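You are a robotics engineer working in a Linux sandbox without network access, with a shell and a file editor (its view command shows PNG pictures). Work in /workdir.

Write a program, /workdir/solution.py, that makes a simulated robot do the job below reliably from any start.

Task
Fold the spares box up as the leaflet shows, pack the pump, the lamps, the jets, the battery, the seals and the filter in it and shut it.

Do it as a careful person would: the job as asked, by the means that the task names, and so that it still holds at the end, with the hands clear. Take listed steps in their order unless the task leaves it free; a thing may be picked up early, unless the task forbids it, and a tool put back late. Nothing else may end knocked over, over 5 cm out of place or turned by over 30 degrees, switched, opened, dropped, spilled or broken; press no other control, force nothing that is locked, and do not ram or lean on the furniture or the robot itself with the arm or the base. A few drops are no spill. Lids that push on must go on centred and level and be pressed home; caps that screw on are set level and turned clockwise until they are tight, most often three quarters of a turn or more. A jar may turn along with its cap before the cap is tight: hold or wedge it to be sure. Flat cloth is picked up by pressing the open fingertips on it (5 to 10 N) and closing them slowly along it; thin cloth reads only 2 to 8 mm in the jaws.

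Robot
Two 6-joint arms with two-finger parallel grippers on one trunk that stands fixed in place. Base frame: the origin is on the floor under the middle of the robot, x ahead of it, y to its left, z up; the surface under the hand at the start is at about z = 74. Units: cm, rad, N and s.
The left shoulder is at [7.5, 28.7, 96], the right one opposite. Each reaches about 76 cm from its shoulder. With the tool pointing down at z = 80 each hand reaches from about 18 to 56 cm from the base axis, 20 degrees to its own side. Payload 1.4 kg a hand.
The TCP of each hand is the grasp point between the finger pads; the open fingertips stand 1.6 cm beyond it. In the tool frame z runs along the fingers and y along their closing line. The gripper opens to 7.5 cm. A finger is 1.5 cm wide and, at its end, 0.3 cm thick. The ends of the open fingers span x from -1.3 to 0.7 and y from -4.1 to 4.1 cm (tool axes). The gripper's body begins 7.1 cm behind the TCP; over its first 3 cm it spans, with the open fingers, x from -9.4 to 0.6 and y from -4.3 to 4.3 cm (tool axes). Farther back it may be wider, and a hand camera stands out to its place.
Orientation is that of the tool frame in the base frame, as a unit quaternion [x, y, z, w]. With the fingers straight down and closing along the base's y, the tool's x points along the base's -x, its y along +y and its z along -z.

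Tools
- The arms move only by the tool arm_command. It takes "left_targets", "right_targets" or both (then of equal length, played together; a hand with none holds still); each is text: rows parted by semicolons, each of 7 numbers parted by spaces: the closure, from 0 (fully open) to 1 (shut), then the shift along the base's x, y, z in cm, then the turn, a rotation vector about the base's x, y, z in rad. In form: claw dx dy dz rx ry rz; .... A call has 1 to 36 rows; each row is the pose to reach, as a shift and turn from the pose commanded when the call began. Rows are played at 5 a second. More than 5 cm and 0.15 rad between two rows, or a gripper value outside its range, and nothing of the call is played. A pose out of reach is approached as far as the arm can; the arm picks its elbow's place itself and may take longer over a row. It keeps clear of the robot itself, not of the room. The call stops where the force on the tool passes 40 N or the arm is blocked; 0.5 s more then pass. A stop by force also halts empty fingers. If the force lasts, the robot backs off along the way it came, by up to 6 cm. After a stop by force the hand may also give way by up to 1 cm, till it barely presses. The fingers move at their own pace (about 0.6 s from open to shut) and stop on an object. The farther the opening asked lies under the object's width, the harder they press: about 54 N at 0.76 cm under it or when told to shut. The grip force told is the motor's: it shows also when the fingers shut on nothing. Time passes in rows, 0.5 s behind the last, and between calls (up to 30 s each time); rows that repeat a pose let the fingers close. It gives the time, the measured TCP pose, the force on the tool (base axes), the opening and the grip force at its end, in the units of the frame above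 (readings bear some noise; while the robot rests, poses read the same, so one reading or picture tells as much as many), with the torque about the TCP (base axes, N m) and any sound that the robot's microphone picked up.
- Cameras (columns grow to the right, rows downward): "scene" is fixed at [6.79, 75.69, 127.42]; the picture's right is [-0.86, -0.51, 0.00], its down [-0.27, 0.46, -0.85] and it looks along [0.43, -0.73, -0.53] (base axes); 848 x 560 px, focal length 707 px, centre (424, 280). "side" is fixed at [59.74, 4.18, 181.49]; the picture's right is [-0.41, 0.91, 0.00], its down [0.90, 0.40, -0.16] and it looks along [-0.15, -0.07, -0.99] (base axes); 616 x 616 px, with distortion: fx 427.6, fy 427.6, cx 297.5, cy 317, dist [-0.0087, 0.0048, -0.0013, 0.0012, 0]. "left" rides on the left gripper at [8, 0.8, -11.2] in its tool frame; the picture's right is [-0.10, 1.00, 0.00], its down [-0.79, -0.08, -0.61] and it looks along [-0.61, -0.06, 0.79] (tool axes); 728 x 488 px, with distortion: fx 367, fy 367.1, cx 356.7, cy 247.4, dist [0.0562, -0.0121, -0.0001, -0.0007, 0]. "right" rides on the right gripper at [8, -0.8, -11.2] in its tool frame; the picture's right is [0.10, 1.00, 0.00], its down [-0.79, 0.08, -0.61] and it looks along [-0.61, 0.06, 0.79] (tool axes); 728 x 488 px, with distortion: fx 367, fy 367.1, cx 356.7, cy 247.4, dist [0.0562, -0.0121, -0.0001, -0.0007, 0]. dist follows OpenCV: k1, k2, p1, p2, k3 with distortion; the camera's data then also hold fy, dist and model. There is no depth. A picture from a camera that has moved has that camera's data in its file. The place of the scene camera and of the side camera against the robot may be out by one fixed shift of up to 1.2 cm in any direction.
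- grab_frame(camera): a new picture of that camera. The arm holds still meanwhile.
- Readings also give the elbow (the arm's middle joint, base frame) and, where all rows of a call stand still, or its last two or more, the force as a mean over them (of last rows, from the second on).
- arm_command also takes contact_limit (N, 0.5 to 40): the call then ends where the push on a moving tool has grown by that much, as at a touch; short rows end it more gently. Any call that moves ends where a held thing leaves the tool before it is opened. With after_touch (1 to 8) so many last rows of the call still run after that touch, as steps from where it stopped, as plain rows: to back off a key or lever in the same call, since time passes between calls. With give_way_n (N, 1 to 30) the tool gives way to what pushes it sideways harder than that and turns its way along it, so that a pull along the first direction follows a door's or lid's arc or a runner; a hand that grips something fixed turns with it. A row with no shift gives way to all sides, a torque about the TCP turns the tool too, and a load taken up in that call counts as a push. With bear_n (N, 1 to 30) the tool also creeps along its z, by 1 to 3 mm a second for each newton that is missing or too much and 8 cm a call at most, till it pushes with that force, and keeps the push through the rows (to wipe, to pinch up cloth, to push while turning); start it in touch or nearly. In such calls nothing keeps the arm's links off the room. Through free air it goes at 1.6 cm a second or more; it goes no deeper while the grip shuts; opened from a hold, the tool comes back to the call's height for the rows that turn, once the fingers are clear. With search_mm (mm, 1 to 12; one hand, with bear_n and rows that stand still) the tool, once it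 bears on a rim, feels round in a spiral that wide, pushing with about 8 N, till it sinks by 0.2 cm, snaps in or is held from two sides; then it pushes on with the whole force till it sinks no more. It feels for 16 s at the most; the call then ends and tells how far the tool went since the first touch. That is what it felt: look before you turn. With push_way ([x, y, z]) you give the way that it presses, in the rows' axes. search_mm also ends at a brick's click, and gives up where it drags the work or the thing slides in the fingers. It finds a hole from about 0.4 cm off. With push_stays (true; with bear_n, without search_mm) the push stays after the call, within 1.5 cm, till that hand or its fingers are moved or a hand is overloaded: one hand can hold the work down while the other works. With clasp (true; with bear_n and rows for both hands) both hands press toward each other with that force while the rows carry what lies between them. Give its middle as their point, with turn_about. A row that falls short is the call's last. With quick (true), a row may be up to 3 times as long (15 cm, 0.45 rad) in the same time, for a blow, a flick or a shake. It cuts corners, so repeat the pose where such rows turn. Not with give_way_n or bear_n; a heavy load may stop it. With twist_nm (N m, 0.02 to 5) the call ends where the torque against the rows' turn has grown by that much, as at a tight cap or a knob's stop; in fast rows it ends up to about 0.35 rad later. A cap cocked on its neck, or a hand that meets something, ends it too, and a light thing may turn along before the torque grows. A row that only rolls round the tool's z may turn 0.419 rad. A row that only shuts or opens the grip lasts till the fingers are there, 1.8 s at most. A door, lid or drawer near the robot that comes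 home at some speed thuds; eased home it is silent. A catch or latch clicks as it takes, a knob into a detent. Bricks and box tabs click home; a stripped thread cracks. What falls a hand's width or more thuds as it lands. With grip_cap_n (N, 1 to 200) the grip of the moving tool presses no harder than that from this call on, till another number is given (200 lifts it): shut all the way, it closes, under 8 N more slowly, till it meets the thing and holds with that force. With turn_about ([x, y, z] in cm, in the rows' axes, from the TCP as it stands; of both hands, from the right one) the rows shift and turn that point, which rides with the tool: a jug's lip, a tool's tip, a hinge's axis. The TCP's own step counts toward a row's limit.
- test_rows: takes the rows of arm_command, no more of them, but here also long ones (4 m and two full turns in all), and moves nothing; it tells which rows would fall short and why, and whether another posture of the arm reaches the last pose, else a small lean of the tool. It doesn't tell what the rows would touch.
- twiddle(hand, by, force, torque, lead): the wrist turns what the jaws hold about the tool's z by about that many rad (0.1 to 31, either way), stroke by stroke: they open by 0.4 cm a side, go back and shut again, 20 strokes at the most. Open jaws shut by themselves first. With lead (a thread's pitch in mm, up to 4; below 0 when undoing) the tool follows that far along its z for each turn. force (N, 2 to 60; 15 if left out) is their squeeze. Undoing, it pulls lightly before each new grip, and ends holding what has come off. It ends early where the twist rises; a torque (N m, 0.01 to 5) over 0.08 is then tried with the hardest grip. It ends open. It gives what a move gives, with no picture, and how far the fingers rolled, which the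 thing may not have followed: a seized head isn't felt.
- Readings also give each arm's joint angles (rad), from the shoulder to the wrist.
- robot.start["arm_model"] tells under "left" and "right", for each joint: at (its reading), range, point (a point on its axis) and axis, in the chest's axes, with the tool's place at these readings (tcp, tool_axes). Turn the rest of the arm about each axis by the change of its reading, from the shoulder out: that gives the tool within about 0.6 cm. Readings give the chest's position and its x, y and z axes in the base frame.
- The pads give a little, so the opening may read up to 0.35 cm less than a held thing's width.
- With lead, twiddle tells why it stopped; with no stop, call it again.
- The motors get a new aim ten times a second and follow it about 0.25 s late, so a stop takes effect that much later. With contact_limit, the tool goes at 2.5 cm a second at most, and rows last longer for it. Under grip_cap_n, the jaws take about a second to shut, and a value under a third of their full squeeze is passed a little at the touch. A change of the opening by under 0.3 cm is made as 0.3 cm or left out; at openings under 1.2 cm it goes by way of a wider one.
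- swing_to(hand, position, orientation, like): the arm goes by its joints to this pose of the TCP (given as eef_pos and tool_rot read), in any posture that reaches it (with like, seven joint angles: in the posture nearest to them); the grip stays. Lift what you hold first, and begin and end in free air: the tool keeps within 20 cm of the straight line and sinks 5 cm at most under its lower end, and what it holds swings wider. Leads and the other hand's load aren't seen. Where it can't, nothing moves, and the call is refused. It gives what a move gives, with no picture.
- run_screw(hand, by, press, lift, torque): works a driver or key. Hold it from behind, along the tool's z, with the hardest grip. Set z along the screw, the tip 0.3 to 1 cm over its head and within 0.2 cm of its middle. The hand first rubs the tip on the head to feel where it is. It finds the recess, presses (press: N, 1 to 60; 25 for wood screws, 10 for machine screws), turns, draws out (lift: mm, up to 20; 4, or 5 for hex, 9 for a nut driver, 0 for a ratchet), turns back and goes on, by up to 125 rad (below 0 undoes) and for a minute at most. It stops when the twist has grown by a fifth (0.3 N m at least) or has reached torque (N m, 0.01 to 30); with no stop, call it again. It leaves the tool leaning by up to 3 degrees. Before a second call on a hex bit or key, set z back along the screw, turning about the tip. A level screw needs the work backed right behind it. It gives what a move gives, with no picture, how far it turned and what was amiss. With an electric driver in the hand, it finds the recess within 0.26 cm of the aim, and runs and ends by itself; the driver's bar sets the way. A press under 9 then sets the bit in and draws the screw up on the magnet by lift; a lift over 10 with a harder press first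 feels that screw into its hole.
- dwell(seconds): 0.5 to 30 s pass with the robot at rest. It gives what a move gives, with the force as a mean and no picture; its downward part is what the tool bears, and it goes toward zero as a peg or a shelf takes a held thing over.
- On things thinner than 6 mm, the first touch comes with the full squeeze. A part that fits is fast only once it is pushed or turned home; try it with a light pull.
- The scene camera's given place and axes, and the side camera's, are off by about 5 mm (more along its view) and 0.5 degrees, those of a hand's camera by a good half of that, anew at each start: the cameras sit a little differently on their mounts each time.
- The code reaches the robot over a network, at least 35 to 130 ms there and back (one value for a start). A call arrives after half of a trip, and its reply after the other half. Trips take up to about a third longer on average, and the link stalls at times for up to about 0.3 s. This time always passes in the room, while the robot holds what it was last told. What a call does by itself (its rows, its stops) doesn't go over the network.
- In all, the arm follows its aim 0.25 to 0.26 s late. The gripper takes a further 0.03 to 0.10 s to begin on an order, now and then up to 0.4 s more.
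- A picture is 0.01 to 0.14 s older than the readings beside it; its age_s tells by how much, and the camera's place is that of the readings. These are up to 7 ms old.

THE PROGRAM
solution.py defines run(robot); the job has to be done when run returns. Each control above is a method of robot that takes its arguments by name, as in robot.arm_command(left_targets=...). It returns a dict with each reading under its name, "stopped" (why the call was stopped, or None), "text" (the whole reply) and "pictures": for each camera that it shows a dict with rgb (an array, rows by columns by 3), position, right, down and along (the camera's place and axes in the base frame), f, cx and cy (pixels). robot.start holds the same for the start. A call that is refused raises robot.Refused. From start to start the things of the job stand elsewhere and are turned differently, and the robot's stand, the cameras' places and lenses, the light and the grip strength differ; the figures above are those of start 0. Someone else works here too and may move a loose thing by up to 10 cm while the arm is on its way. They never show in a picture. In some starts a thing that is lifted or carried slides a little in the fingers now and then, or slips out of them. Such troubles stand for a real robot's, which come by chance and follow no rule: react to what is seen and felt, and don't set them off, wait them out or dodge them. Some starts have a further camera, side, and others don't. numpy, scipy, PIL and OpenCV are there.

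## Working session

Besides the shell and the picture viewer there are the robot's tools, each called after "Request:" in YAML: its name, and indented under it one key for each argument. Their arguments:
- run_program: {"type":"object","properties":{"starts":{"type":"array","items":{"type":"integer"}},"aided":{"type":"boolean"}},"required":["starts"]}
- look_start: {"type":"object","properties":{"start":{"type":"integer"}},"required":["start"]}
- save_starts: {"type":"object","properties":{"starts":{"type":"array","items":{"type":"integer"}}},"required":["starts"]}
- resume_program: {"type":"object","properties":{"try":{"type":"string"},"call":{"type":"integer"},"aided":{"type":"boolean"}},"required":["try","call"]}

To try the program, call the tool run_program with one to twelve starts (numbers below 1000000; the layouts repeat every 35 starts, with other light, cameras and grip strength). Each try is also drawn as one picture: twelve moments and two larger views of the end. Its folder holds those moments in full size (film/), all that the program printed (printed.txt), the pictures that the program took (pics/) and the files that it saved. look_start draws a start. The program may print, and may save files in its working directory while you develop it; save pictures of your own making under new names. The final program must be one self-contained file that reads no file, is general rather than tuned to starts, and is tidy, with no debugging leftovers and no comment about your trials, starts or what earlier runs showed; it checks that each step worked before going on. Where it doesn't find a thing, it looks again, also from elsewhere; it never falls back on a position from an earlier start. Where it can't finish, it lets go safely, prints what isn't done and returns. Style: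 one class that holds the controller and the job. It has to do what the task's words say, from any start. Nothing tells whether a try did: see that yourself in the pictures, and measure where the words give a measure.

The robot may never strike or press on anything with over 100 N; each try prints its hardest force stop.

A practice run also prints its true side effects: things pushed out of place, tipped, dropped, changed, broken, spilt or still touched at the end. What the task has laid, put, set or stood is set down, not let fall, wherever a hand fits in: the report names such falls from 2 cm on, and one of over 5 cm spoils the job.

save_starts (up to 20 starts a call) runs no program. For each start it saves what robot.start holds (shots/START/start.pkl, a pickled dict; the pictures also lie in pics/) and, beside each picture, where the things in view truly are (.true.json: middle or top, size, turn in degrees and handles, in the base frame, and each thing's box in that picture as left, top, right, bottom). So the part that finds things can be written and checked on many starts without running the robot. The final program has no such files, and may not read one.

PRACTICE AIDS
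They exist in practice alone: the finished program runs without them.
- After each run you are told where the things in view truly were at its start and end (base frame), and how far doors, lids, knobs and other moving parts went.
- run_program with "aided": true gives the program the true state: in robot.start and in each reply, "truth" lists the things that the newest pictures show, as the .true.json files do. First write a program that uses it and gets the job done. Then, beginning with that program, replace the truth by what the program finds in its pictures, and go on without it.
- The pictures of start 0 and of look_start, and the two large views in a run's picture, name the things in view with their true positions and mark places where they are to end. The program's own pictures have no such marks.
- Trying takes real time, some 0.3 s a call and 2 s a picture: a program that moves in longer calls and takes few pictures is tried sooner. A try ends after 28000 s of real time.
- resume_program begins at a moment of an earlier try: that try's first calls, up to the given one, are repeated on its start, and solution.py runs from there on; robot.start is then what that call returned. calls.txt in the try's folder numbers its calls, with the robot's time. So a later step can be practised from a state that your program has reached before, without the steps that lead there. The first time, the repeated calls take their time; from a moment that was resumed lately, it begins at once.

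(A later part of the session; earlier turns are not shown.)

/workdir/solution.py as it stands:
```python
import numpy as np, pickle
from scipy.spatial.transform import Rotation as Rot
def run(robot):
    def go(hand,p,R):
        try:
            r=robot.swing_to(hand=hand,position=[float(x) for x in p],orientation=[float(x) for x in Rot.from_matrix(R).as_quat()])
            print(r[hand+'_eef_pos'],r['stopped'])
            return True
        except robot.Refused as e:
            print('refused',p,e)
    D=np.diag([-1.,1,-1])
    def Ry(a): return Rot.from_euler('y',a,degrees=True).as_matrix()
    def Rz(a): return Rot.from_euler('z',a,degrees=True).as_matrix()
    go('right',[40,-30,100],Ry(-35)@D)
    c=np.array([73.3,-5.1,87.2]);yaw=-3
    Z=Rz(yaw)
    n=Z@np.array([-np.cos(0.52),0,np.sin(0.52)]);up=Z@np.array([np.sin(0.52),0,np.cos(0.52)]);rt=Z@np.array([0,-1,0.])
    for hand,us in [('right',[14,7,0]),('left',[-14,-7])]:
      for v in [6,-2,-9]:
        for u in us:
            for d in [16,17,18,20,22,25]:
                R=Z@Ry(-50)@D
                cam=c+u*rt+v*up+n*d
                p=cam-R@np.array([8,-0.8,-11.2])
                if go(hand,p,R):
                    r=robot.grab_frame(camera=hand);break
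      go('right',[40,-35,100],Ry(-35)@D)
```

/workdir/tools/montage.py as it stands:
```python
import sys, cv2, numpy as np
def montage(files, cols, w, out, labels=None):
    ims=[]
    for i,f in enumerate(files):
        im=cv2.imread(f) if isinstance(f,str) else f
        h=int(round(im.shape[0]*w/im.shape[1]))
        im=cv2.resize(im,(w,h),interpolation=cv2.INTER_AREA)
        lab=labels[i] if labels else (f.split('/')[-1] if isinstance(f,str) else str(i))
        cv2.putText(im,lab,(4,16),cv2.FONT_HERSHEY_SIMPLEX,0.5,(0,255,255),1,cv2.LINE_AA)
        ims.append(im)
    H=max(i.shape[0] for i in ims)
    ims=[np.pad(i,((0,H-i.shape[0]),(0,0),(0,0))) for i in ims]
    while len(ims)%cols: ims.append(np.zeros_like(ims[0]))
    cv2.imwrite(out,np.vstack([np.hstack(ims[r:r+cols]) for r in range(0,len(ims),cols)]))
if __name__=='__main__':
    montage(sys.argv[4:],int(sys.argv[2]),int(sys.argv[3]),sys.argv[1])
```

Request:
run_program:
  starts: [16]
  aided: true

```text
start 16: the program ran to its end; ended at 20 s after 72 calls; force stops 0; side effects: none; picture: runs/006_start16/film.png
truly, at the start (base frame, cm): spares box middle [33.6, -18.3, 74.1], turned -17.0 degrees; pump middle [45.3, 26.5, 75.0], turned 17.0 degrees; spares box inside top [33.6, -18.2, 74.3], turned -17.0 degrees; lamps middle [31.6, 33.5, 74.8], turned -118.0 degrees; jets middle [40.2, 37.7, 74.9], turned 167.0 degrees; battery middle [36.6, -54.6, 75.0], turned 119.0 degrees; seals middle [27.1, -48.7, 74.8], turned -176.0 degrees; filter middle [58.1, -25.8, 75.0], turned -165.0 degrees; spares box inner wall middle [28.5, -34.3, 74.1], turned to -0.0 degrees (shut 90.0, open 0.0); spares box wall top middle [29.4, -31.5, 74.1], turned to -0.0 degrees (shut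 90.0, open 0.0); spares box front wall middle [30.3, -28.7, 74.1], turned to -0.0 degrees (shut 90.0, open 0.0); spares box right front ear middle [42.5, -32.4, 74.1], turned to -0.0 degrees (shut 90.0, open 0.0); spares box lid flap middle [42.8, 11.2, 74.1], turned to 0.0 degrees (shut 90.0, open 0.0); spares box left front ear middle [18.1, -24.8, 74.1], turned to -0.0 degrees (shut 90.0, open 0.0); spares box left lid wing middle [28.8, 5.6, 74.1], turned to 0.0 degrees (shut 90.0, open 0.0)
truly, at the end (base frame, cm): spares box middle [33.6, -18.3, 74.1], turned -17.0 degrees; pump middle [45.3, 26.5, 75.0], turned 17.0 degrees; spares box inside top [33.6, -18.2, 74.3], turned -17.0 degrees; lamps middle [31.6, 33.5, 74.8], turned -118.0 degrees; jets middle [40.2, 37.7, 74.9], turned 167.0 degrees; battery middle [36.6, -54.6, 75.0], turned 119.0 degrees; seals middle [27.1, -48.7, 74.8], turned -176.0 degrees; filter middle [58.1, -25.8, 75.0], turned -165.0 degrees; leaflet middle [74.6, -6.5, 87.3], turned -93.0 degrees; spares box right lid wing middle [51.2, -1.4, 74.1], turned to 0.0 degrees (shut 90.0, open 0.0); spares box right front ear middle [42.5, -32.4, 74.1], turned to -0.0 degrees (shut 90.0, open 0.0); spares box right back ear middle [49.0, -11.9, 74.1], turned to 0.0 degrees (shut 90.0, open 0.0); spares box wall top middle [29.4, -31.5, 74.1], turned to -0.0 degrees (shut 90.0, open 0.0); spares box inner wall middle [28.5, -34.3, 74.1], turned to -0.0 degrees (shut 90.0, open 0.0); spares box front wall middle [30.3, -28.7, 74.1], turned to -0.0 degrees (shut 90.0, open 0.0); spares box lid flap middle [42.8, 11.2, 74.1], turned to 0.0 degrees (shut 90.0, open 0.0)
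truly, parts that move: spares box inner wall turns from 90 (shut) to 0 (open) degrees: -0 at the start, -0 to -0 on the way, -0 at the end; spares box wall top turns from 90 (shut) to 0 (open) degrees: -0 at the start, -0 to -0 on the way, -0 at the end; spares box front wall turns from 90 (shut) to 0 (open) degrees: -0 at the start, -0 to -0 on the way, -0 at the end; spares box right front ear turns from 90 (shut) to 0 (open) degrees: -0 at the start, -0 to -0 on the way, -0 at the end; spares box lid flap turns from 90 (shut) to 0 (open) degrees: 0 at the start, 0 to 0 on the way, 0 at the end; spares box left front ear turns from 90 (shut) to 0 (open) degrees: -0 at the start, -0 to -0 on the way, -0 at the end; spares box left lid wing turns from 90 (shut) to 0 (open) degrees: 0 at the start, 0 to 0 on the way, 0 at the end; spares box right side turns from 90 (shut) to 0 (open) degrees: 0 at the start, 0 to 0 on the way, 0 at the end
ere; nothing moved
refused [64.38691693 -3.83178723 96.8154994 ] it found no way there; nothing moved
[67.99, -18.11, 85.81] None
[68.4, -10.89, 86.85] None
refused [68.71319144 -4.05851767 86.2688439 ] it found no way there; nothing moved
refused [67.84656157 -4.01309953 86.76572404] it found no way there; nothing moved
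[66.94, -3.67, 87.62] None
[40.32, -34.99, 100.11] None
refused [76.88888254  9.53222536 99.2861316 ] it found no way there; nothing moved
refused [76.02225267  9.5776435  99.78301174] it found no way there; nothing moved
refused [ 75.15562281   9.62306165 100.27989188] it found no way there; nothing moved
refused [ 73.42236308   9.71389794 101.27365215] it found no way there; nothing moved
refused [ 71.68910336   9.80473424 102.26741243] it found no way there; nothing moved
refused [ 69.08921376   9.94098868 103.75805284] it found no way there; nothing moved
refused [76.52253084  2.54181861 99.2861316 ] it found no way there; nothing moved
refused [75.65590098  2.58723676 99.78301174] it found no way there; nothing moved
refused [ 74.78927112   2.63265491 100.27989188] it found no way there; nothing moved
refused [ 73.05601139   2.7234912  101.27365215] it found no way there; nothing moved
refused [ 71.32275166   2.81432749 102.26741243] it found no way there; nothing moved
refused [ 68.72286207   2.95058193 103.75805284] it found no way there; nothing moved
refused [72.91928909  9.74026293 92.34357816] it found no way there; nothing moved
refused [72.05265923  9.78568108 92.8404583 ] it found no way there; nothing moved
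refused [71.18602936  9.83109923 93.33733844] it found no way there; nothing moved
refused [69.45276964  9.92193552 94.33109871] it found no way there; nothing moved
[67.55, 9.55, 95.34] None
refused [72.5529374   2.74985619 92.34357816] it found no way there; nothing moved
refused [71.68630753  2.79527434 92.8404583 ] it found no way there; nothing moved
refused [70.81967767  2.84069248 93.33733844] it found no way there; nothing moved
refused [69.08641794  2.93152878 94.33109871] it found no way there; nothing moved
refused [67.35315821  3.02236507 95.32485899] it found no way there; nothing moved
refused [64.75326862  3.15861951 96.8154994 ] it found no way there; nothing moved
[69.32, 9.91, 86.07] None
refused [69.07954313  2.93188907 86.2688439 ] it found no way there; nothing moved
refused [68.21291327  2.97730722 86.76572404] it found no way there; nothing moved
[67.35, 2.7, 87.63] None
[40.3, -35.04, 100.08] None
```

```bash
cd /workdir; ls runs/006_start16/pics/*.png; python3 -c "
import sys; sys.path.insert(0,'tools')
from cam import *
from montage import *
fs=[f for f in sorted(glob.glob('runs/006_start16/pics/*.png')) if '000_' not in f]
ims=[cv2.imread(f)[::-1,::-1][150:].copy() for f in fs]
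montage(ims,2,1000,'tmp/a.png',[f.split('/')[-1] for f in fs])
"
```

```text
runs/006_start16/pics/000_left.png
runs/006_start16/pics/000_right.png
runs/006_start16/pics/000_scene.png
runs/006_start16/pics/000_side.png
runs/006_start16/pics/021_right.png
runs/006_start16/pics/027_right.png
runs/006_start16/pics/035_right.png
runs/006_start16/pics/037_right.png
runs/006_start16/pics/042_right.png
runs/006_start16/pics/062_left.png
runs/006_start16/pics/070_left.png
runs/006_start16/pics/074_left.png
```

View /workdir/tmp/a.png

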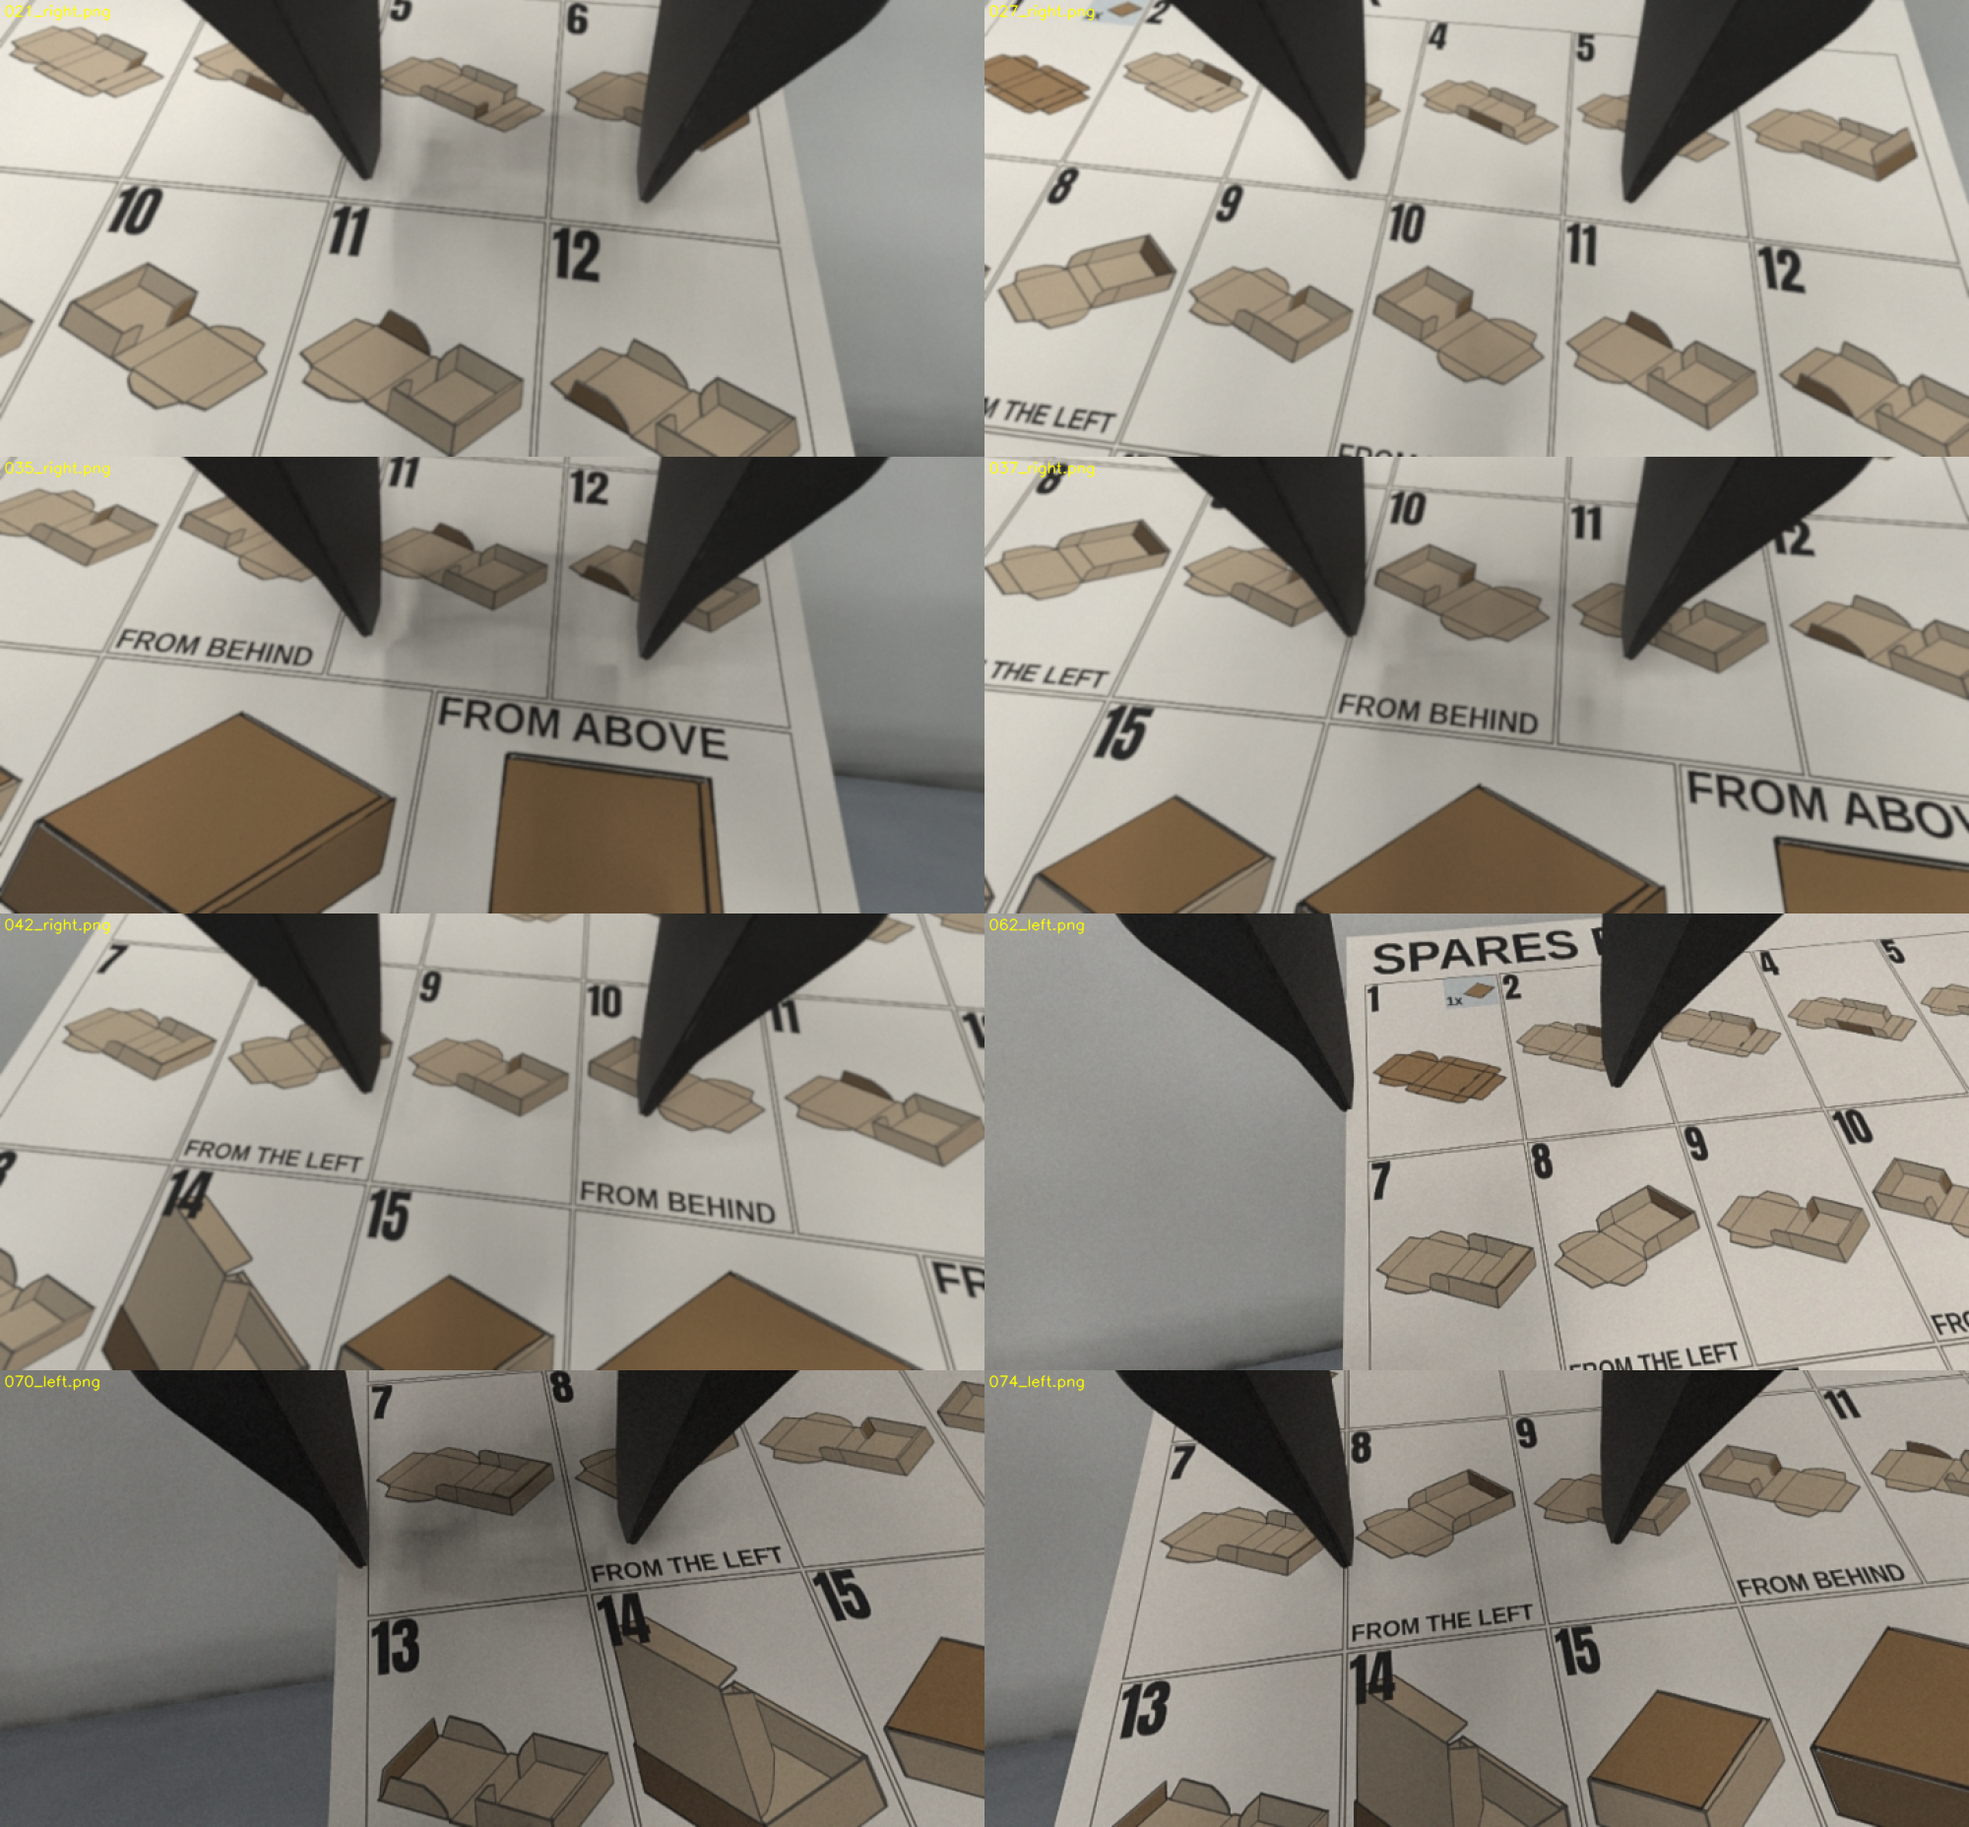

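```bash
cd /workdir
mkdir -p src; cat > src/base0.py <<'EOF'
import numpy as np, pickle, cv2, time
from scipy.spatial.transform import Rotation as Rot
np.set_printoptions(precision=2,suppress=True,linewidth=160)
D=np.diag([-1.,1,-1])
def Rx(a): return Rot.from_euler('x',a,degrees=True).as_matrix()
def Ry(a): return Rot.from_euler('y',a,degrees=True).as_matrix()
def Rz(a): return Rot.from_euler('z',a,degrees=True).as_matrix()
def rv(R): return Rot.from_matrix(R).as_rotvec()
def ex(v): return Rot.from_rotvec(v).as_matrix()
class B:
    def __init__(s,robot):
        s.robot=robot;s.r=robot.start
        s.cmd={h:s.pose(h) for h in ('left','right')}
        s.grip={h:1-s.r[h+'_width']/7.5 for h in s.cmd}
        s.log=[]
    def pose(s,h): return np.array(s.r[h+'_eef_pos']),Rot.from_quat(s.r[h+'_tool_rot']).as_matrix()
    def show(s,h,tag=''):
        p,R=s.pose(h);c,C=s.cmd[h]
        print(tag,h[0],'t',s.r['t'],'p',p,'err',p-c,np.degrees(rv(R@C.T)),'F',s.r[h+'_contact_force'],'M',s.r[h+'_moment'],'w',s.r[h+'_width'],s.r['stopped'] or '')
    def swing(s,h,p,R):
        try:
            s.r=s.robot.swing_to(hand=h,position=[float(x) for x in p],orientation=[float(x) for x in Rot.from_matrix(R).as_quat()])
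            s.cmd[h]=(np.array(p,float),R);return True
        except s.robot.Refused as e:
            print('refused',h,p,e);return False
    def rows(s,h,path,step,turn):
        p,R=s.cmd[h];out=[];g=s.grip[h]
        for w in path:
            q=np.array(w[0],float) if w[0] is not None else p;Q=w[1] if len(w)>1 and w[1] is not None else R
            if len(w)>2: g=w[2]
            v=rv(Q@R.T);n=int(max(1,np.ceil(np.linalg.norm(q-p)/step),np.ceil(np.linalg.norm(v)/turn)))
            for k in range(1,n+1): out.append((p+(q-p)*k/n,ex(v*k/n)@R,g))
            p,R=q,Q
        return out
    def move(s,h,path,step=3,turn=0.12,**kw):
        rows=s.rows(h,path,step,turn)
        while rows:
            part,rows=rows[:36],rows[36:]
            p0,R0=s.cmd[h]
            txt=';'.join(' '.join('%.4f'%x for x in [min(1,max(0,g)),*(p-p0),*rv(R@R0.T)]) for p,R,g in part)
            s.r=s.robot.arm_command(**{h+'_targets':txt},**kw)
            s.cmd[h]=part[-1][:2];s.grip[h]=part[-1][2]
            if s.r['stopped']:
                s.cmd[h]=s.pose(h);return s.r['stopped']
    def pic(s,cam,tag=''):
        r=s.robot.grab_frame(camera=cam)
        s.log.append((tag,cam,r['pictures'][cam],{k:v for k,v in s.r.items() if k not in('pictures','text')},r.get('truth')))
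        return r
    def angles(s,r):
        return {t['name'][11:]:t['now'] for t in r.get('truth',[]) if 'now' in t}
    def save(s): pickle.dump(s.log,open('log.pkl','wb'))
EOF
cat > src/e1.py <<'EOF'
def run(robot):
    b=B(robot)
    b.swing('left',[30,35,100],D);b.show('left')
    h='right'
    for p,R in [([35,-10,95],D),([38,-10,88],Rz(30)@D),([38,-5,85],Rz(90)@D),([42,-12,82],Rz(60)@D),([42,-22,82],Rz(90)@D),([45,-5,84],Rz(90)@Ry(-20)@D),([32,-5,84],Rz(0)@D),([50,-8,84],Rz(40)@Ry(-20)@D),([50,-8,84],Rz(120)@D),([40,5,86],Rz(70)@Ry(-20)@D),([40,-10,84],Rz(-40)@D)]:
        b.move(h,[(p,R)]);b.show(h);b.pic(h)
    print(b.r.keys(),b.r['pictures'].keys()); print(b.r['text'])
    b.move(h,[([40,-10,79],Rz(30)@D,1)]);b.show(h);b.pic(h)
    b.move(h,[([40,-10,74],)],step=0.5,contact_limit=3);b.show(h,'touch');print(b.r['text'])
    b.move(h,[(None,),(None,)]);b.show(h,'still')
    for i in range(5):
        b.move(h,[(b.cmd[h][0]+[0,0,-0.4],),(None,),(None,)]);b.show(h,'press')
    b.pic(h)
    for i in range(8):
        b.move(h,[(b.cmd[h][0]+[0,0,0.4],),(None,),(None,)]);b.show(h,'up')
    for i in range(6):
        b.move(h,[(b.cmd[h][0]+[0.2,0,0],),(None,),(None,)]);b.show(h,'x+')
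    for i in range(6):
        b.move(h,[(b.cmd[h][0]+[-0.2,0,0],),(None,),(None,)]);b.show(h,'x-')
    b.move(h,[([35,-35,92],D)])
    h='left'
    for p,R in [([35,10,95],D),([38,10,88],Rz(-30)@D),([38,5,85],Rz(-90)@D),([42,12,82],Rz(-60)@D),([42,22,82],Rz(-90)@D),([45,5,84],Rz(-90)@Ry(-20)@D),([32,5,84],Rz(0)@D),([50,8,84],Rz(-40)@Ry(-20)@D),([50,8,84],Rz(-120)@D),([40,-5,86],Rz(-70)@Ry(-20)@D),([40,10,84],Rz(40)@D),([40,32,84],Rz(-90)@D)]:
        b.move(h,[(p,R)]);b.show(h);b.pic(h)
    b.move(h,[([35,35,92],D)])
    b.pic('scene');b.pic('side')
    b.save()
EOF
cat src/base0.py src/e1.py > solution.py
```

```text
(no output)
```

Request:
run_program:
  starts: [1]
  aided: true

```text
start 1: the program ran to its end; ended at 101 s after 81 calls; force stops 0; side effects: none; picture: runs/007_start1/film.png
truly, at the start (base frame, cm): spares box middle [43.8, -1.6, 74.1], turned -2.0 degrees; pump middle [28.2, 37.2, 75.0], turned -70.0 degrees; spares box inside top [43.8, -1.4, 74.3], turned -2.0 degrees; lamps middle [46.8, 40.8, 74.8], turned -29.0 degrees; jets middle [59.1, 39.3, 74.9], turned 72.0 degrees; battery middle [61.9, -29.0, 75.0], turned 51.0 degrees; seals middle [38.8, -30.8, 74.8], turned 42.0 degrees; filter middle [52.6, -46.6, 75.0], turned -42.0 degrees; spares box left back ear middle [31.4, 9.7, 74.1], turned to 0.0 degrees (shut 90.0, open 0.0); spares box left lid wing middle [32.9, 20.3, 74.1], turned to 0.0 degrees (shut 90.0, open 0.0); spares box back wall middle [44.2, 9.2, 74.1], turned to -0.0 degrees (shut 90.0, open 0.0); spares box left side middle [31.0, -1.1, 74.1], turned to 0.0 degrees (shut 90.0, open 0.0); spares box lid middle [44.6, 19.5, 74.1], turned to 0.0 degrees (shut 90.0, open 0.0); spares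 box lid flap middle [45.0, 29.4, 74.1], turned to 0.0 degrees (shut 90.0, open 0.0); spares box left front ear middle [30.6, -11.8, 74.1], turned to -0.0 degrees (shut 90.0, open 0.0); spares box right lid wing middle [56.4, 19.4, 74.1], turned to 0.0 degrees (shut 90.0, open 0.0)
truly, at the end (base frame, cm): spares box middle [43.8, -1.6, 74.2], turned -2.0 degrees; pump middle [28.2, 37.2, 75.0], turned -70.0 degrees; spares box inside top [43.8, -1.4, 74.3], turned -2.0 degrees; lamps middle [46.8, 40.8, 74.8], turned -29.0 degrees; jets middle [59.1, 39.3, 74.9], turned 72.0 degrees; battery middle [61.9, -29.0, 75.0], turned 51.0 degrees; seals middle [38.8, -30.8, 74.8], turned 42.0 degrees; filter middle [52.6, -46.6, 75.0], turned -42.0 degrees; spares box lid flap middle [45.0, 29.4, 74.1], turned to 0.0 degrees (shut 90.0, open 0.0); spares box left lid wing middle [32.9, 20.3, 74.1], turned to 0.0 degrees (shut 90.0, open 0.0); spares box lid middle [44.6, 19.5, 74.1], turned to 0.0 degrees (shut 90.0, open 0.0); spares box inner wall middle [43.1, -18.3, 74.2], turned to -0.0 degrees (shut 90.0, open 0.0); spares box wall top middle [43.2, -15.4, 74.2], turned to -0.0 degrees (shut 90.0, open 0.0); spares box left front ear middle [30.6, -11.8, 74.2], turned to 0.0 degrees (shut 90.0, open 0.0); spares box front wall middle [43.3, -12.4, 74.2], turned to 0.0 degrees (shut 90.0, open 0.0); spares box left back ear middle [31.4, 9.7, 74.2], turned to -0.0 degrees (shut 90.0, open 0.0)
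truly, parts that move: spares box left back ear turns from 90 (shut) to 0 (open) degrees: 0 at the start, 0 to 0 on the way, -0 at the end; spares box left lid wing turns from 90 (shut) to 0 (open) degrees: 0 at the start, 0 to 0 on the way, 0 at the end; spares box back wall turns from 90 (shut) to 0 (open) degrees: -0 at the start, -0 to -0 on the way, -0 at the end; spares box left side turns from 90 (shut) to 0 (open) degrees: 0 at the start, 0 to 0 on the way, 0 at the end; spares box lid turns from 90 (shut) to 0 (open) degrees: 0 at the start, 0 to 0 on the way, 0 at the end; spares box lid flap turns from 90 (shut) to 0 (open) degrees: 0 at the start, 0 to 0 on the way, 0 at the end; spares box left front ear turns from 90 (shut) to 0 (open) degrees: -0 at the start, -0 to -0 on the way, 0 at the end; spares box right lid wing turns from 90 (shut) to 0 (open) degrees: 0 at the start, 0 to 0 on the way, -0 at the end
1.01 -9.81 77.29] err [-0.12  0.14  0.07] [ 0.06 -0.22  0.22] F [-0.8, -0.1, -0.2] M [0.0, -0.04, 0.0] w 0.0 
x+ r t 57.1 p [41.19 -9.82 77.35] err [-0.14  0.13  0.13] [ 0.06 -0.22  0.22] F [-1.1, 0.3, -0.2] M [-0.02, -0.03, -0.05] w 0.0 
x- r t 58.3 p [41.06 -9.89 77.26] err [-0.07  0.06  0.04] [ 0.03 -0.11  0.33] F [-0.3, 0.5, 0.1] M [0.03, -0.05, 0.02] w 0.0 
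x- r t 59.4 p [ 40.8  -10.    77.08] err [-0.13 -0.05 -0.14] [-0.2   0.3   0.33] F [0.3, 1.0, 0.6] M [0.02, 0.0, -0.01] w 0.0 
x- r t 60.6 p [ 40.49 -10.11  76.91] err [-0.24 -0.16 -0.31] [-0.37  0.49  0.36] F [0.5, 0.2, -0.4] M [-0.01, 0.0, 0.0] w 0.0 
x- r t 61.8 p [ 40.34 -10.13  76.92] err [-0.19 -0.18 -0.3 ] [-0.37  0.49  0.36] F [0.0, -0.2, 0.1] M [-0.02, -0.02, 0.03] w 0.0 
x- r t 62.9 p [ 40.14 -10.14  76.87] err [-0.19 -0.19 -0.35] [-0.4   0.61  0.36] F [0.7, 1.3, -0.4] M [0.02, 0.05, 0.01] w 0.0 
x- r t 64.1 p [ 39.94 -10.16  76.91] err [-0.19 -0.21 -0.31] [-0.4   0.61  0.36] F [-0.3, 0.7, -0.5] M [0.01, 0.0, 0.04] w 0.0 
 l t 69.0 p [35.09 10.02 95.06] err [0.09 0.02 0.06] [-0.34  0.23 -0.11] F [-2.3, 1.3, -0.7] M [-0.01, 0.01, -0.05] w 7.49 
 l t 70.7 p [38.08 10.11 88.2 ] err [0.08 0.11 0.2 ] [ 0.11 -0.03  0.34] F [-0.9, 0.8, 0.1] M [-0.03, -0.01, -0.02] w 7.49 
 l t 73.1 p [37.93  5.17 85.11] err [-0.07  0.17  0.11] [ 0.49 -0.    0.32] F [-0.9, 1.3, -0.2] M [-0.01, -0.01, 0.01] w 7.49 
 l t 74.7 p [42.   12.04 82.16] err [0.   0.04 0.16] [ 0.34 -0.33 -0.41] F [-1.3, 0.7, 0.0] M [-0.02, 0.0, 0.01] w 7.49 
 l t 76.3 p [41.89 21.96 81.81] err [-0.11 -0.04 -0.19] [ 0.73  0.24 -0.16] F [1.7, -0.1, -0.2] M [0.02, 0.0, 0.05] w 7.49 
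 l t 78.2 p [45.1   5.15 84.01] err [0.1  0.15 0.01] [ 0.54 -0.59 -0.06] F [-1.9, 1.6, -1.2] M [0.02, -0.02, 0.01] w 7.49 
 l t 81.6 p [32.08  5.13 83.78] err [ 0.08  0.13 -0.22] [ 0.11  0.69 -0.23] F [-1.6, 1.3, -0.4] M [-0.03, -0.03, -0.01] w 7.49 
 l t 83.6 p [49.95  8.09 84.15] err [-0.05  0.09  0.15] [ 0.5  -0.03  0.18] F [-3.9, 0.7, 1.0] M [0.02, -0.03, 0.04] w 7.49 
 l t 86.7 p [50.1   8.07 84.07] err [0.1  0.07 0.07] [ 0.03 -0.51  0.26] F [-2.0, 0.9, -0.1] M [-0.06, -0.02, 0.03] w 7.49 
 l t 88.9 p [40.03 -4.78 85.63] err [ 0.03  0.22 -0.37] [ 0.77  0.35 -0.03] F [2.6, -1.4, -0.4] M [0.02, 0.03, -0.03] w 7.49 
 l t 92.9 p [40.25  9.93 83.78] err [ 0.25 -0.07 -0.22] [-0.08  0.22 -0.27] F [1.2, -0.5, 0.9] M [-0.01, -0.03, -0.03] w 7.49 
 l t 97.3 p [39.98 32.02 83.81] err [-0.02  0.02 -0.19] [0.57 0.41 0.16] F [0.4, -0.1, 0.7] M [-0.03, 0.01, 0.04] w 7.49
```

```bash
cd /workdir; d=$(ls -d runs/* | tail -1); ls $d; grep -v "^left_\|^chest" $d/printed.txt
```

```text
calls.txt
film
film.png
log.pkl
pics
printed.txt
solution.py
 l t 1.3 p [30.11 35.11 99.94] err [ 0.11  0.11 -0.06] [0.34 0.34 0.  ] F [0.3, 0.8, 0.0] M [0.0, 0.02, 0.04] w 7.49 
 r t 4.4 p [35.04 -9.98 95.  ] err [0.04 0.02 0.  ] [ 0.34 -0.11  0.23] F [-0.9, -1.4, -2.0] M [-0.03, 0.01, 0.05] w 7.49 
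 r t 6.3 p [ 38.05 -10.15  88.15] err [ 0.05 -0.15  0.15] [-0.    0.   -0.45] F [-1.5, -1.1, -0.3] M [0.06, 0.02, -0.01] w 7.49 
 r t 8.7 p [38.03 -4.96 85.26] err [0.03 0.04 0.26] [ 0.32 -0.16 -0.4 ] F [-0.6, -0.9, -0.1] M [-0.03, 0.02, -0.02] w 7.49 
 r t 10.3 p [ 41.99 -11.91  82.21] err [-0.01  0.09  0.21] [ 0.11 -0.2   0.41] F [-0.1, 0.0, 0.5] M [-0.01, 0.0, 0.0] w 7.49 
 r t 12.0 p [ 41.91 -21.81  81.84] err [-0.09  0.19 -0.16] [-0.16  0.32  0.  ] F [1.2, -0.7, -0.1] M [0.05, 0.04, 0.03] w 7.49 
 r t 13.8 p [45.18 -5.21 84.2 ] err [ 0.18 -0.21  0.2 ] [-0.29 -0.2   0.21] F [-1.4, -1.3, -0.2] M [0.0, -0.02, 0.02] w 7.49 
 r t 17.2 p [32.12 -4.93 83.76] err [ 0.12  0.07 -0.24] [ 0.34 -0.   -0.11] F [0.4, 0.8, -0.3] M [-0.01, 0.03, 0.01] w 7.49 
 r t 19.3 p [49.84 -8.09 84.15] err [-0.16 -0.09  0.15] [-0.15  0.12 -0.38] F [-0.6, 0.6, -0.1] M [0.0, 0.03, -0.06] w 7.49 
 r t 22.3 p [50.17 -7.93 84.12] err [0.17 0.07 0.12] [ 0.75 -0.3  -0.51] F [1.3, -0.1, -0.4] M [0.03, -0.02, -0.01] w 7.49 
 r t 24.7 p [40.03  4.9  85.72] err [ 0.03 -0.1  -0.28] [-0.2   0.29  0.29] F [0.3, 0.0, 1.3] M [0.01, 0.0, 0.03] w 7.49 
 r t 28.7 p [40.07 -9.89 83.71] err [ 0.07  0.11 -0.29] [-0.22  0.08  0.38] F [0.0, -0.9, -0.4] M [0.05, -0.02, -0.01] w 7.49 
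dict_keys(['stopped', 'text', 't', 'left_eef_pos', 'left_tool_rot', 'left_contact_force', 'left_moment', 'left_width', 'left_grip_force', 'left_joint angles', 'left_elbow', 'right_eef_pos', 'right_tool_rot', 'right_contact_force', 'right_moment', 'right_width', 'right_grip_force', 'right_joint angles', 'right_elbow', "right joints allow a turn about the tool's z of", 'chest position', 'chest axes', 'truth', 'pictures']) dict_keys([])
t: 28.7
right_eef_pos: [40.07, -9.89, 83.71]
right_tool_rot: [0.339, 0.941, -0.002, 0.0]
right_contact_force: [0.0, -0.9, -0.4]
right_moment: [0.05, -0.02, -0.01]
right_width: 7.49
right_grip_force: 0.0
right_joint angles: [0.435, 0.646, 0.0, 1.545, 0.955, 1.574, 1.126]
right_elbow: [22.21, -22.5, 117.11]
right joints allow a turn about the tool's z of: [0.873, -3.316]
 r t 31.5 p [ 40.12 -10.04  79.18] err [ 0.12 -0.04  0.18] [ 0.2  -0.3  -0.45] F [-2.2, -1.6, 0.4] M [-0.03, -0.05, -0.01] w 0.0 
touch r t 34.0 p [40.13 -9.95 76.02] err [0. 0. 0.] [0. 0. 0.] F [0.5, 0.6, 1.3] M [0.02, 0.01, 0.02] w 0.0 stopped in row 9 (right hand): the force on the tool changed by as much as was asked; the commanded pose now lies on the row's line, as far along as the tool got
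t: 34.0
right_eef_pos: [40.13, -9.95, 76.02]
right_tool_rot: [-0.257, 0.966, 0.0, 0.002]
right_contact_force: [0.5, 0.6, 1.3]
right_moment: [0.02, 0.01, 0.02]
right_width: 0.0
right_grip_force: 40.6
right_joint angles: [0.531, 0.873, 0.0, 1.477, 0.789, 1.573, 0.01]
right_elbow: [25.19, -18.8, 113.0]
right joints allow a turn about the tool's z of: [2.094, -2.094]
stopped in row 9 (right hand): the force on the tool changed by as much as was asked; the commanded pose now lies on the row's line, as far along as the tool got
still r t 34.9 p [40.12 -9.95 76.01] err [-0.01  0.   -0.01] [0. 0. 0.] F [1.3, 0.5, 0.7] M [-0.01, 0.01, 0.0] w 0.0 
press r t 36.1 p [40.13 -9.97 76.  ] err [ 0.   -0.02  0.38] [ 0.    0.   -0.14] F [0.7, 0.2, 2.4] M [-0.01, 0.0, 0.0] w 0.0 
press r t 37.2 p [40.14 -9.99 75.98] err [ 0.01 -0.04  0.76] [ 0.    0.   -0.14] F [-0.1, 0.8, 3.8] M [-0.02, 0.05, 0.01] w 0.0 
press r t 38.4 p [40.12 -9.96 75.97] err [-0.01 -0.01  1.15] [ 0.    0.   -0.14] F [0.8, -1.0, 6.2] M [-0.02, 0.03, -0.02] w 0.0 
press r t 39.6 p [40.12 -9.98 75.93] err [-0.01 -0.03  1.51] [ 0.    0.   -0.14] F [0.3, -1.5, 7.5] M [0.02, 0.03, 0.01] w 0.0 
press r t 40.7 p [40.11 -9.97 75.92] err [-0.02 -0.02  1.9 ] [ 0.    0.   -0.14] F [-1.0, -1.0, 8.1] M [-0.06, 0.01, 0.0] w 0.0 
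up r t 42.0 p [40.12 -9.99 75.93] err [-0.01 -0.04  1.51] [ 0.    0.   -0.14] F [-0.9, -0.6, 7.1] M [-0.03, 0.04, -0.01] w 0.0 
up r t 43.1 p [40.12 -9.98 75.95] err [-0.01 -0.03  1.13] [ 0.03 -0.11 -0.14] F [-0.3, -0.5, 5.5] M [0.0, 0.06, 0.03] w 0.0 
up r t 44.3 p [40.13 -9.99 75.96] err [ 0.   -0.04  0.74] [ 0.03 -0.11 -0.14] F [0.9, -0.1, 3.5] M [-0.01, -0.03, -0.02] w 0.0 
up r t 45.5 p [ 40.13 -10.    75.98] err [ 0.   -0.05  0.36] [ 0.03 -0.11 -0.14] F [0.7, -0.2, 2.3] M [0.0, 0.02, 0.02] w 0.0 
up r t 46.6 p [40.12 -9.97 76.  ] err [-0.01 -0.02 -0.02] [ 0.03 -0.11 -0.14] F [0.3, 0.4, 0.8] M [0.02, 0.01, 0.01] w 0.0 
up r t 47.8 p [ 40.04 -10.    76.05] err [-0.09 -0.05 -0.37] [-0.14  0.08 -0.  ] F [1.1, 0.4, -0.1] M [-0.01, -0.01, 0.01] w 0.0 
up r t 49.0 p [ 39.89 -10.1   76.42] err [-0.24 -0.15 -0.4 ] [-0.34  0.38 -0.  ] F [0.6, -0.4, -1.2] M [-0.01, 0.02, -0.01] w 0.0 
up r t 50.1 p [ 39.86 -10.14  76.74] err [-0.27 -0.19 -0.48] [-0.37  0.49  0.11] F [-0.5, 0.7, 0.2] M [0.05, -0.01, 0.0] w 0.0 
x+ r t 51.3 p [40.16 -9.99 76.95] err [-0.17 -0.04 -0.27] [-0.17  0.19  0.11] F [-0.5, -0.4, -0.5] M [0.05, -0.02, -0.04] w 0.0 
x+ r t 52.5 p [40.36 -9.94 77.16] err [-0.17  0.01 -0.06] [-0.    0.    0.11] F [-0.9, 0.0, -1.3] M [-0.03, 0.0, -0.03] w 0.0 
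x+ r t 53.6 p [40.62 -9.86 77.28] err [-0.11  0.09  0.06] [ 0.06 -0.22  0.11] F [0.1, 0.0, -0.7] M [-0.02, 0.0, -0.04] w 0.0 
x+ r t 54.8 p [40.85 -9.82 77.35] err [-0.08  0.13  0.13] [ 0.06 -0.22  0.22] F [-0.4, -0.8, -0.5] M [-0.02, 0.01, -0.04] w 0.0 
x+ r t 55.9 p [41.01 -9.81 77.29] err [-0.12  0.14  0.07] [ 0.06 -0.22  0.22] F [-0.8, -0.1, -0.2] M [0.0, -0.04, 0.0] w 0.0 
x+ r t 57.1 p [41.19 -9.82 77.35] err [-0.14  0.13  0.13] [ 0.06 -0.22  0.22] F [-1.1, 0.3, -0.2] M [-0.02, -0.03, -0.05] w 0.0 
x- r t 58.3 p [41.06 -9.89 77.26] err [-0.07  0.06  0.04] [ 0.03 -0.11  0.33] F [-0.3, 0.5, 0.1] M [0.03, -0.05, 0.02] w 0.0 
x- r t 59.4 p [ 40.8  -10.    77.08] err [-0.13 -0.05 -0.14] [-0.2   0.3   0.33] F [0.3, 1.0, 0.6] M [0.02, 0.0, -0.01] w 0.0 
x- r t 60.6 p [ 40.49 -10.11  76.91] err [-0.24 -0.16 -0.31] [-0.37  0.49  0.36] F [0.5, 0.2, -0.4] M [-0.01, 0.0, 0.0] w 0.0 
x- r t 61.8 p [ 40.34 -10.13  76.92] err [-0.19 -0.18 -0.3 ] [-0.37  0.49  0.36] F [0.0, -0.2, 0.1] M [-0.02, -0.02, 0.03] w 0.0 
x- r t 62.9 p [ 40.14 -10.14  76.87] err [-0.19 -0.19 -0.35] [-0.4   0.61  0.36] F [0.7, 1.3, -0.4] M [0.02, 0.05, 0.01] w 0.0 
x- r t 64.1 p [ 39.94 -10.16  76.91] err [-0.19 -0.21 -0.31] [-0.4   0.61  0.36] F [-0.3, 0.7, -0.5] M [0.01, 0.0, 0.04] w 0.0 
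 l t 69.0 p [35.09 10.02 95.06] err [0.09 0.02 0.06] [-0.34  0.23 -0.11] F [-2.3, 1.3, -0.7] M [-0.01, 0.01, -0.05] w 7.49 
 l t 70.7 p [38.08 10.11 88.2 ] err [0.08 0.11 0.2 ] [ 0.11 -0.03  0.34] F [-0.9, 0.8, 0.1] M [-0.03, -0.01, -0.02] w 7.49 
 l t 73.1 p [37.93  5.17 85.11] err [-0.07  0.17  0.11] [ 0.49 -0.    0.32] F [-0.9, 1.3, -0.2] M [-0.01, -0.01, 0.01] w 7.49 
 l t 74.7 p [42.   12.04 82.16] err [0.   0.04 0.16] [ 0.34 -0.33 -0.41] F [-1.3, 0.7, 0.0] M [-0.02, 0.0, 0.01] w 7.49 
 l t 76.3 p [41.89 21.96 81.81] err [-0.11 -0.04 -0.19] [ 0.73  0.24 -0.16] F [1.7, -0.1, -0.2] M [0.02, 0.0, 0.05] w 7.49 
 l t 78.2 p [45.1   5.15 84.01] err [0.1  0.15 0.01] [ 0.54 -0.59 -0.06] F [-1.9, 1.6, -1.2] M [0.02, -0.02, 0.01] w 7.49 
 l t 81.6 p [32.08  5.13 83.78] err [ 0.08  0.13 -0.22] [ 0.11  0.69 -0.23] F [-1.6, 1.3, -0.4] M [-0.03, -0.03, -0.01] w 7.49 
 l t 83.6 p [49.95  8.09 84.15] err [-0.05  0.09  0.15] [ 0.5  -0.03  0.18] F [-3.9, 0.7, 1.0] M [0.02, -0.03, 0.04] w 7.49 
 l t 86.7 p [50.1   8.07 84.07] err [0.1  0.07 0.07] [ 0.03 -0.51  0.26] F [-2.0, 0.9, -0.1] M [-0.06, -0.02, 0.03] w 7.49 
 l t 88.9 p [40.03 -4.78 85.63] err [ 0.03  0.22 -0.37] [ 0.77  0.35 -0.03] F [2.6, -1.4, -0.4] M [0.02, 0.03, -0.03] w 7.49 
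 l t 92.9 p [40.25  9.93 83.78] err [ 0.25 -0.07 -0.22] [-0.08  0.22 -0.27] F [1.2, -0.5, 0.9] M [-0.01, -0.03, -0.03] w 7.49 
 l t 97.3 p [39.98 32.02 83.81] err [-0.02  0.02 -0.19] [0.57 0.41 0.16] F [0.4, -0.1, 0.7] M [-0.03, 0.01, 0.04] w 7.49 
```

```bash
cd /workdir; python3 -c "
import sys; sys.path.insert(0,'tools')
from cam import *
from montage import *
fs=[f for f in sorted(glob.glob('runs/007_start1/pics/*.png')) if '000_' not in f]
print(len(fs))
montage([fs[i] for i in (1,2,3,4,7,11,15,17,24)],3,660,'tmp/a.png')
"
```

```text
27
```

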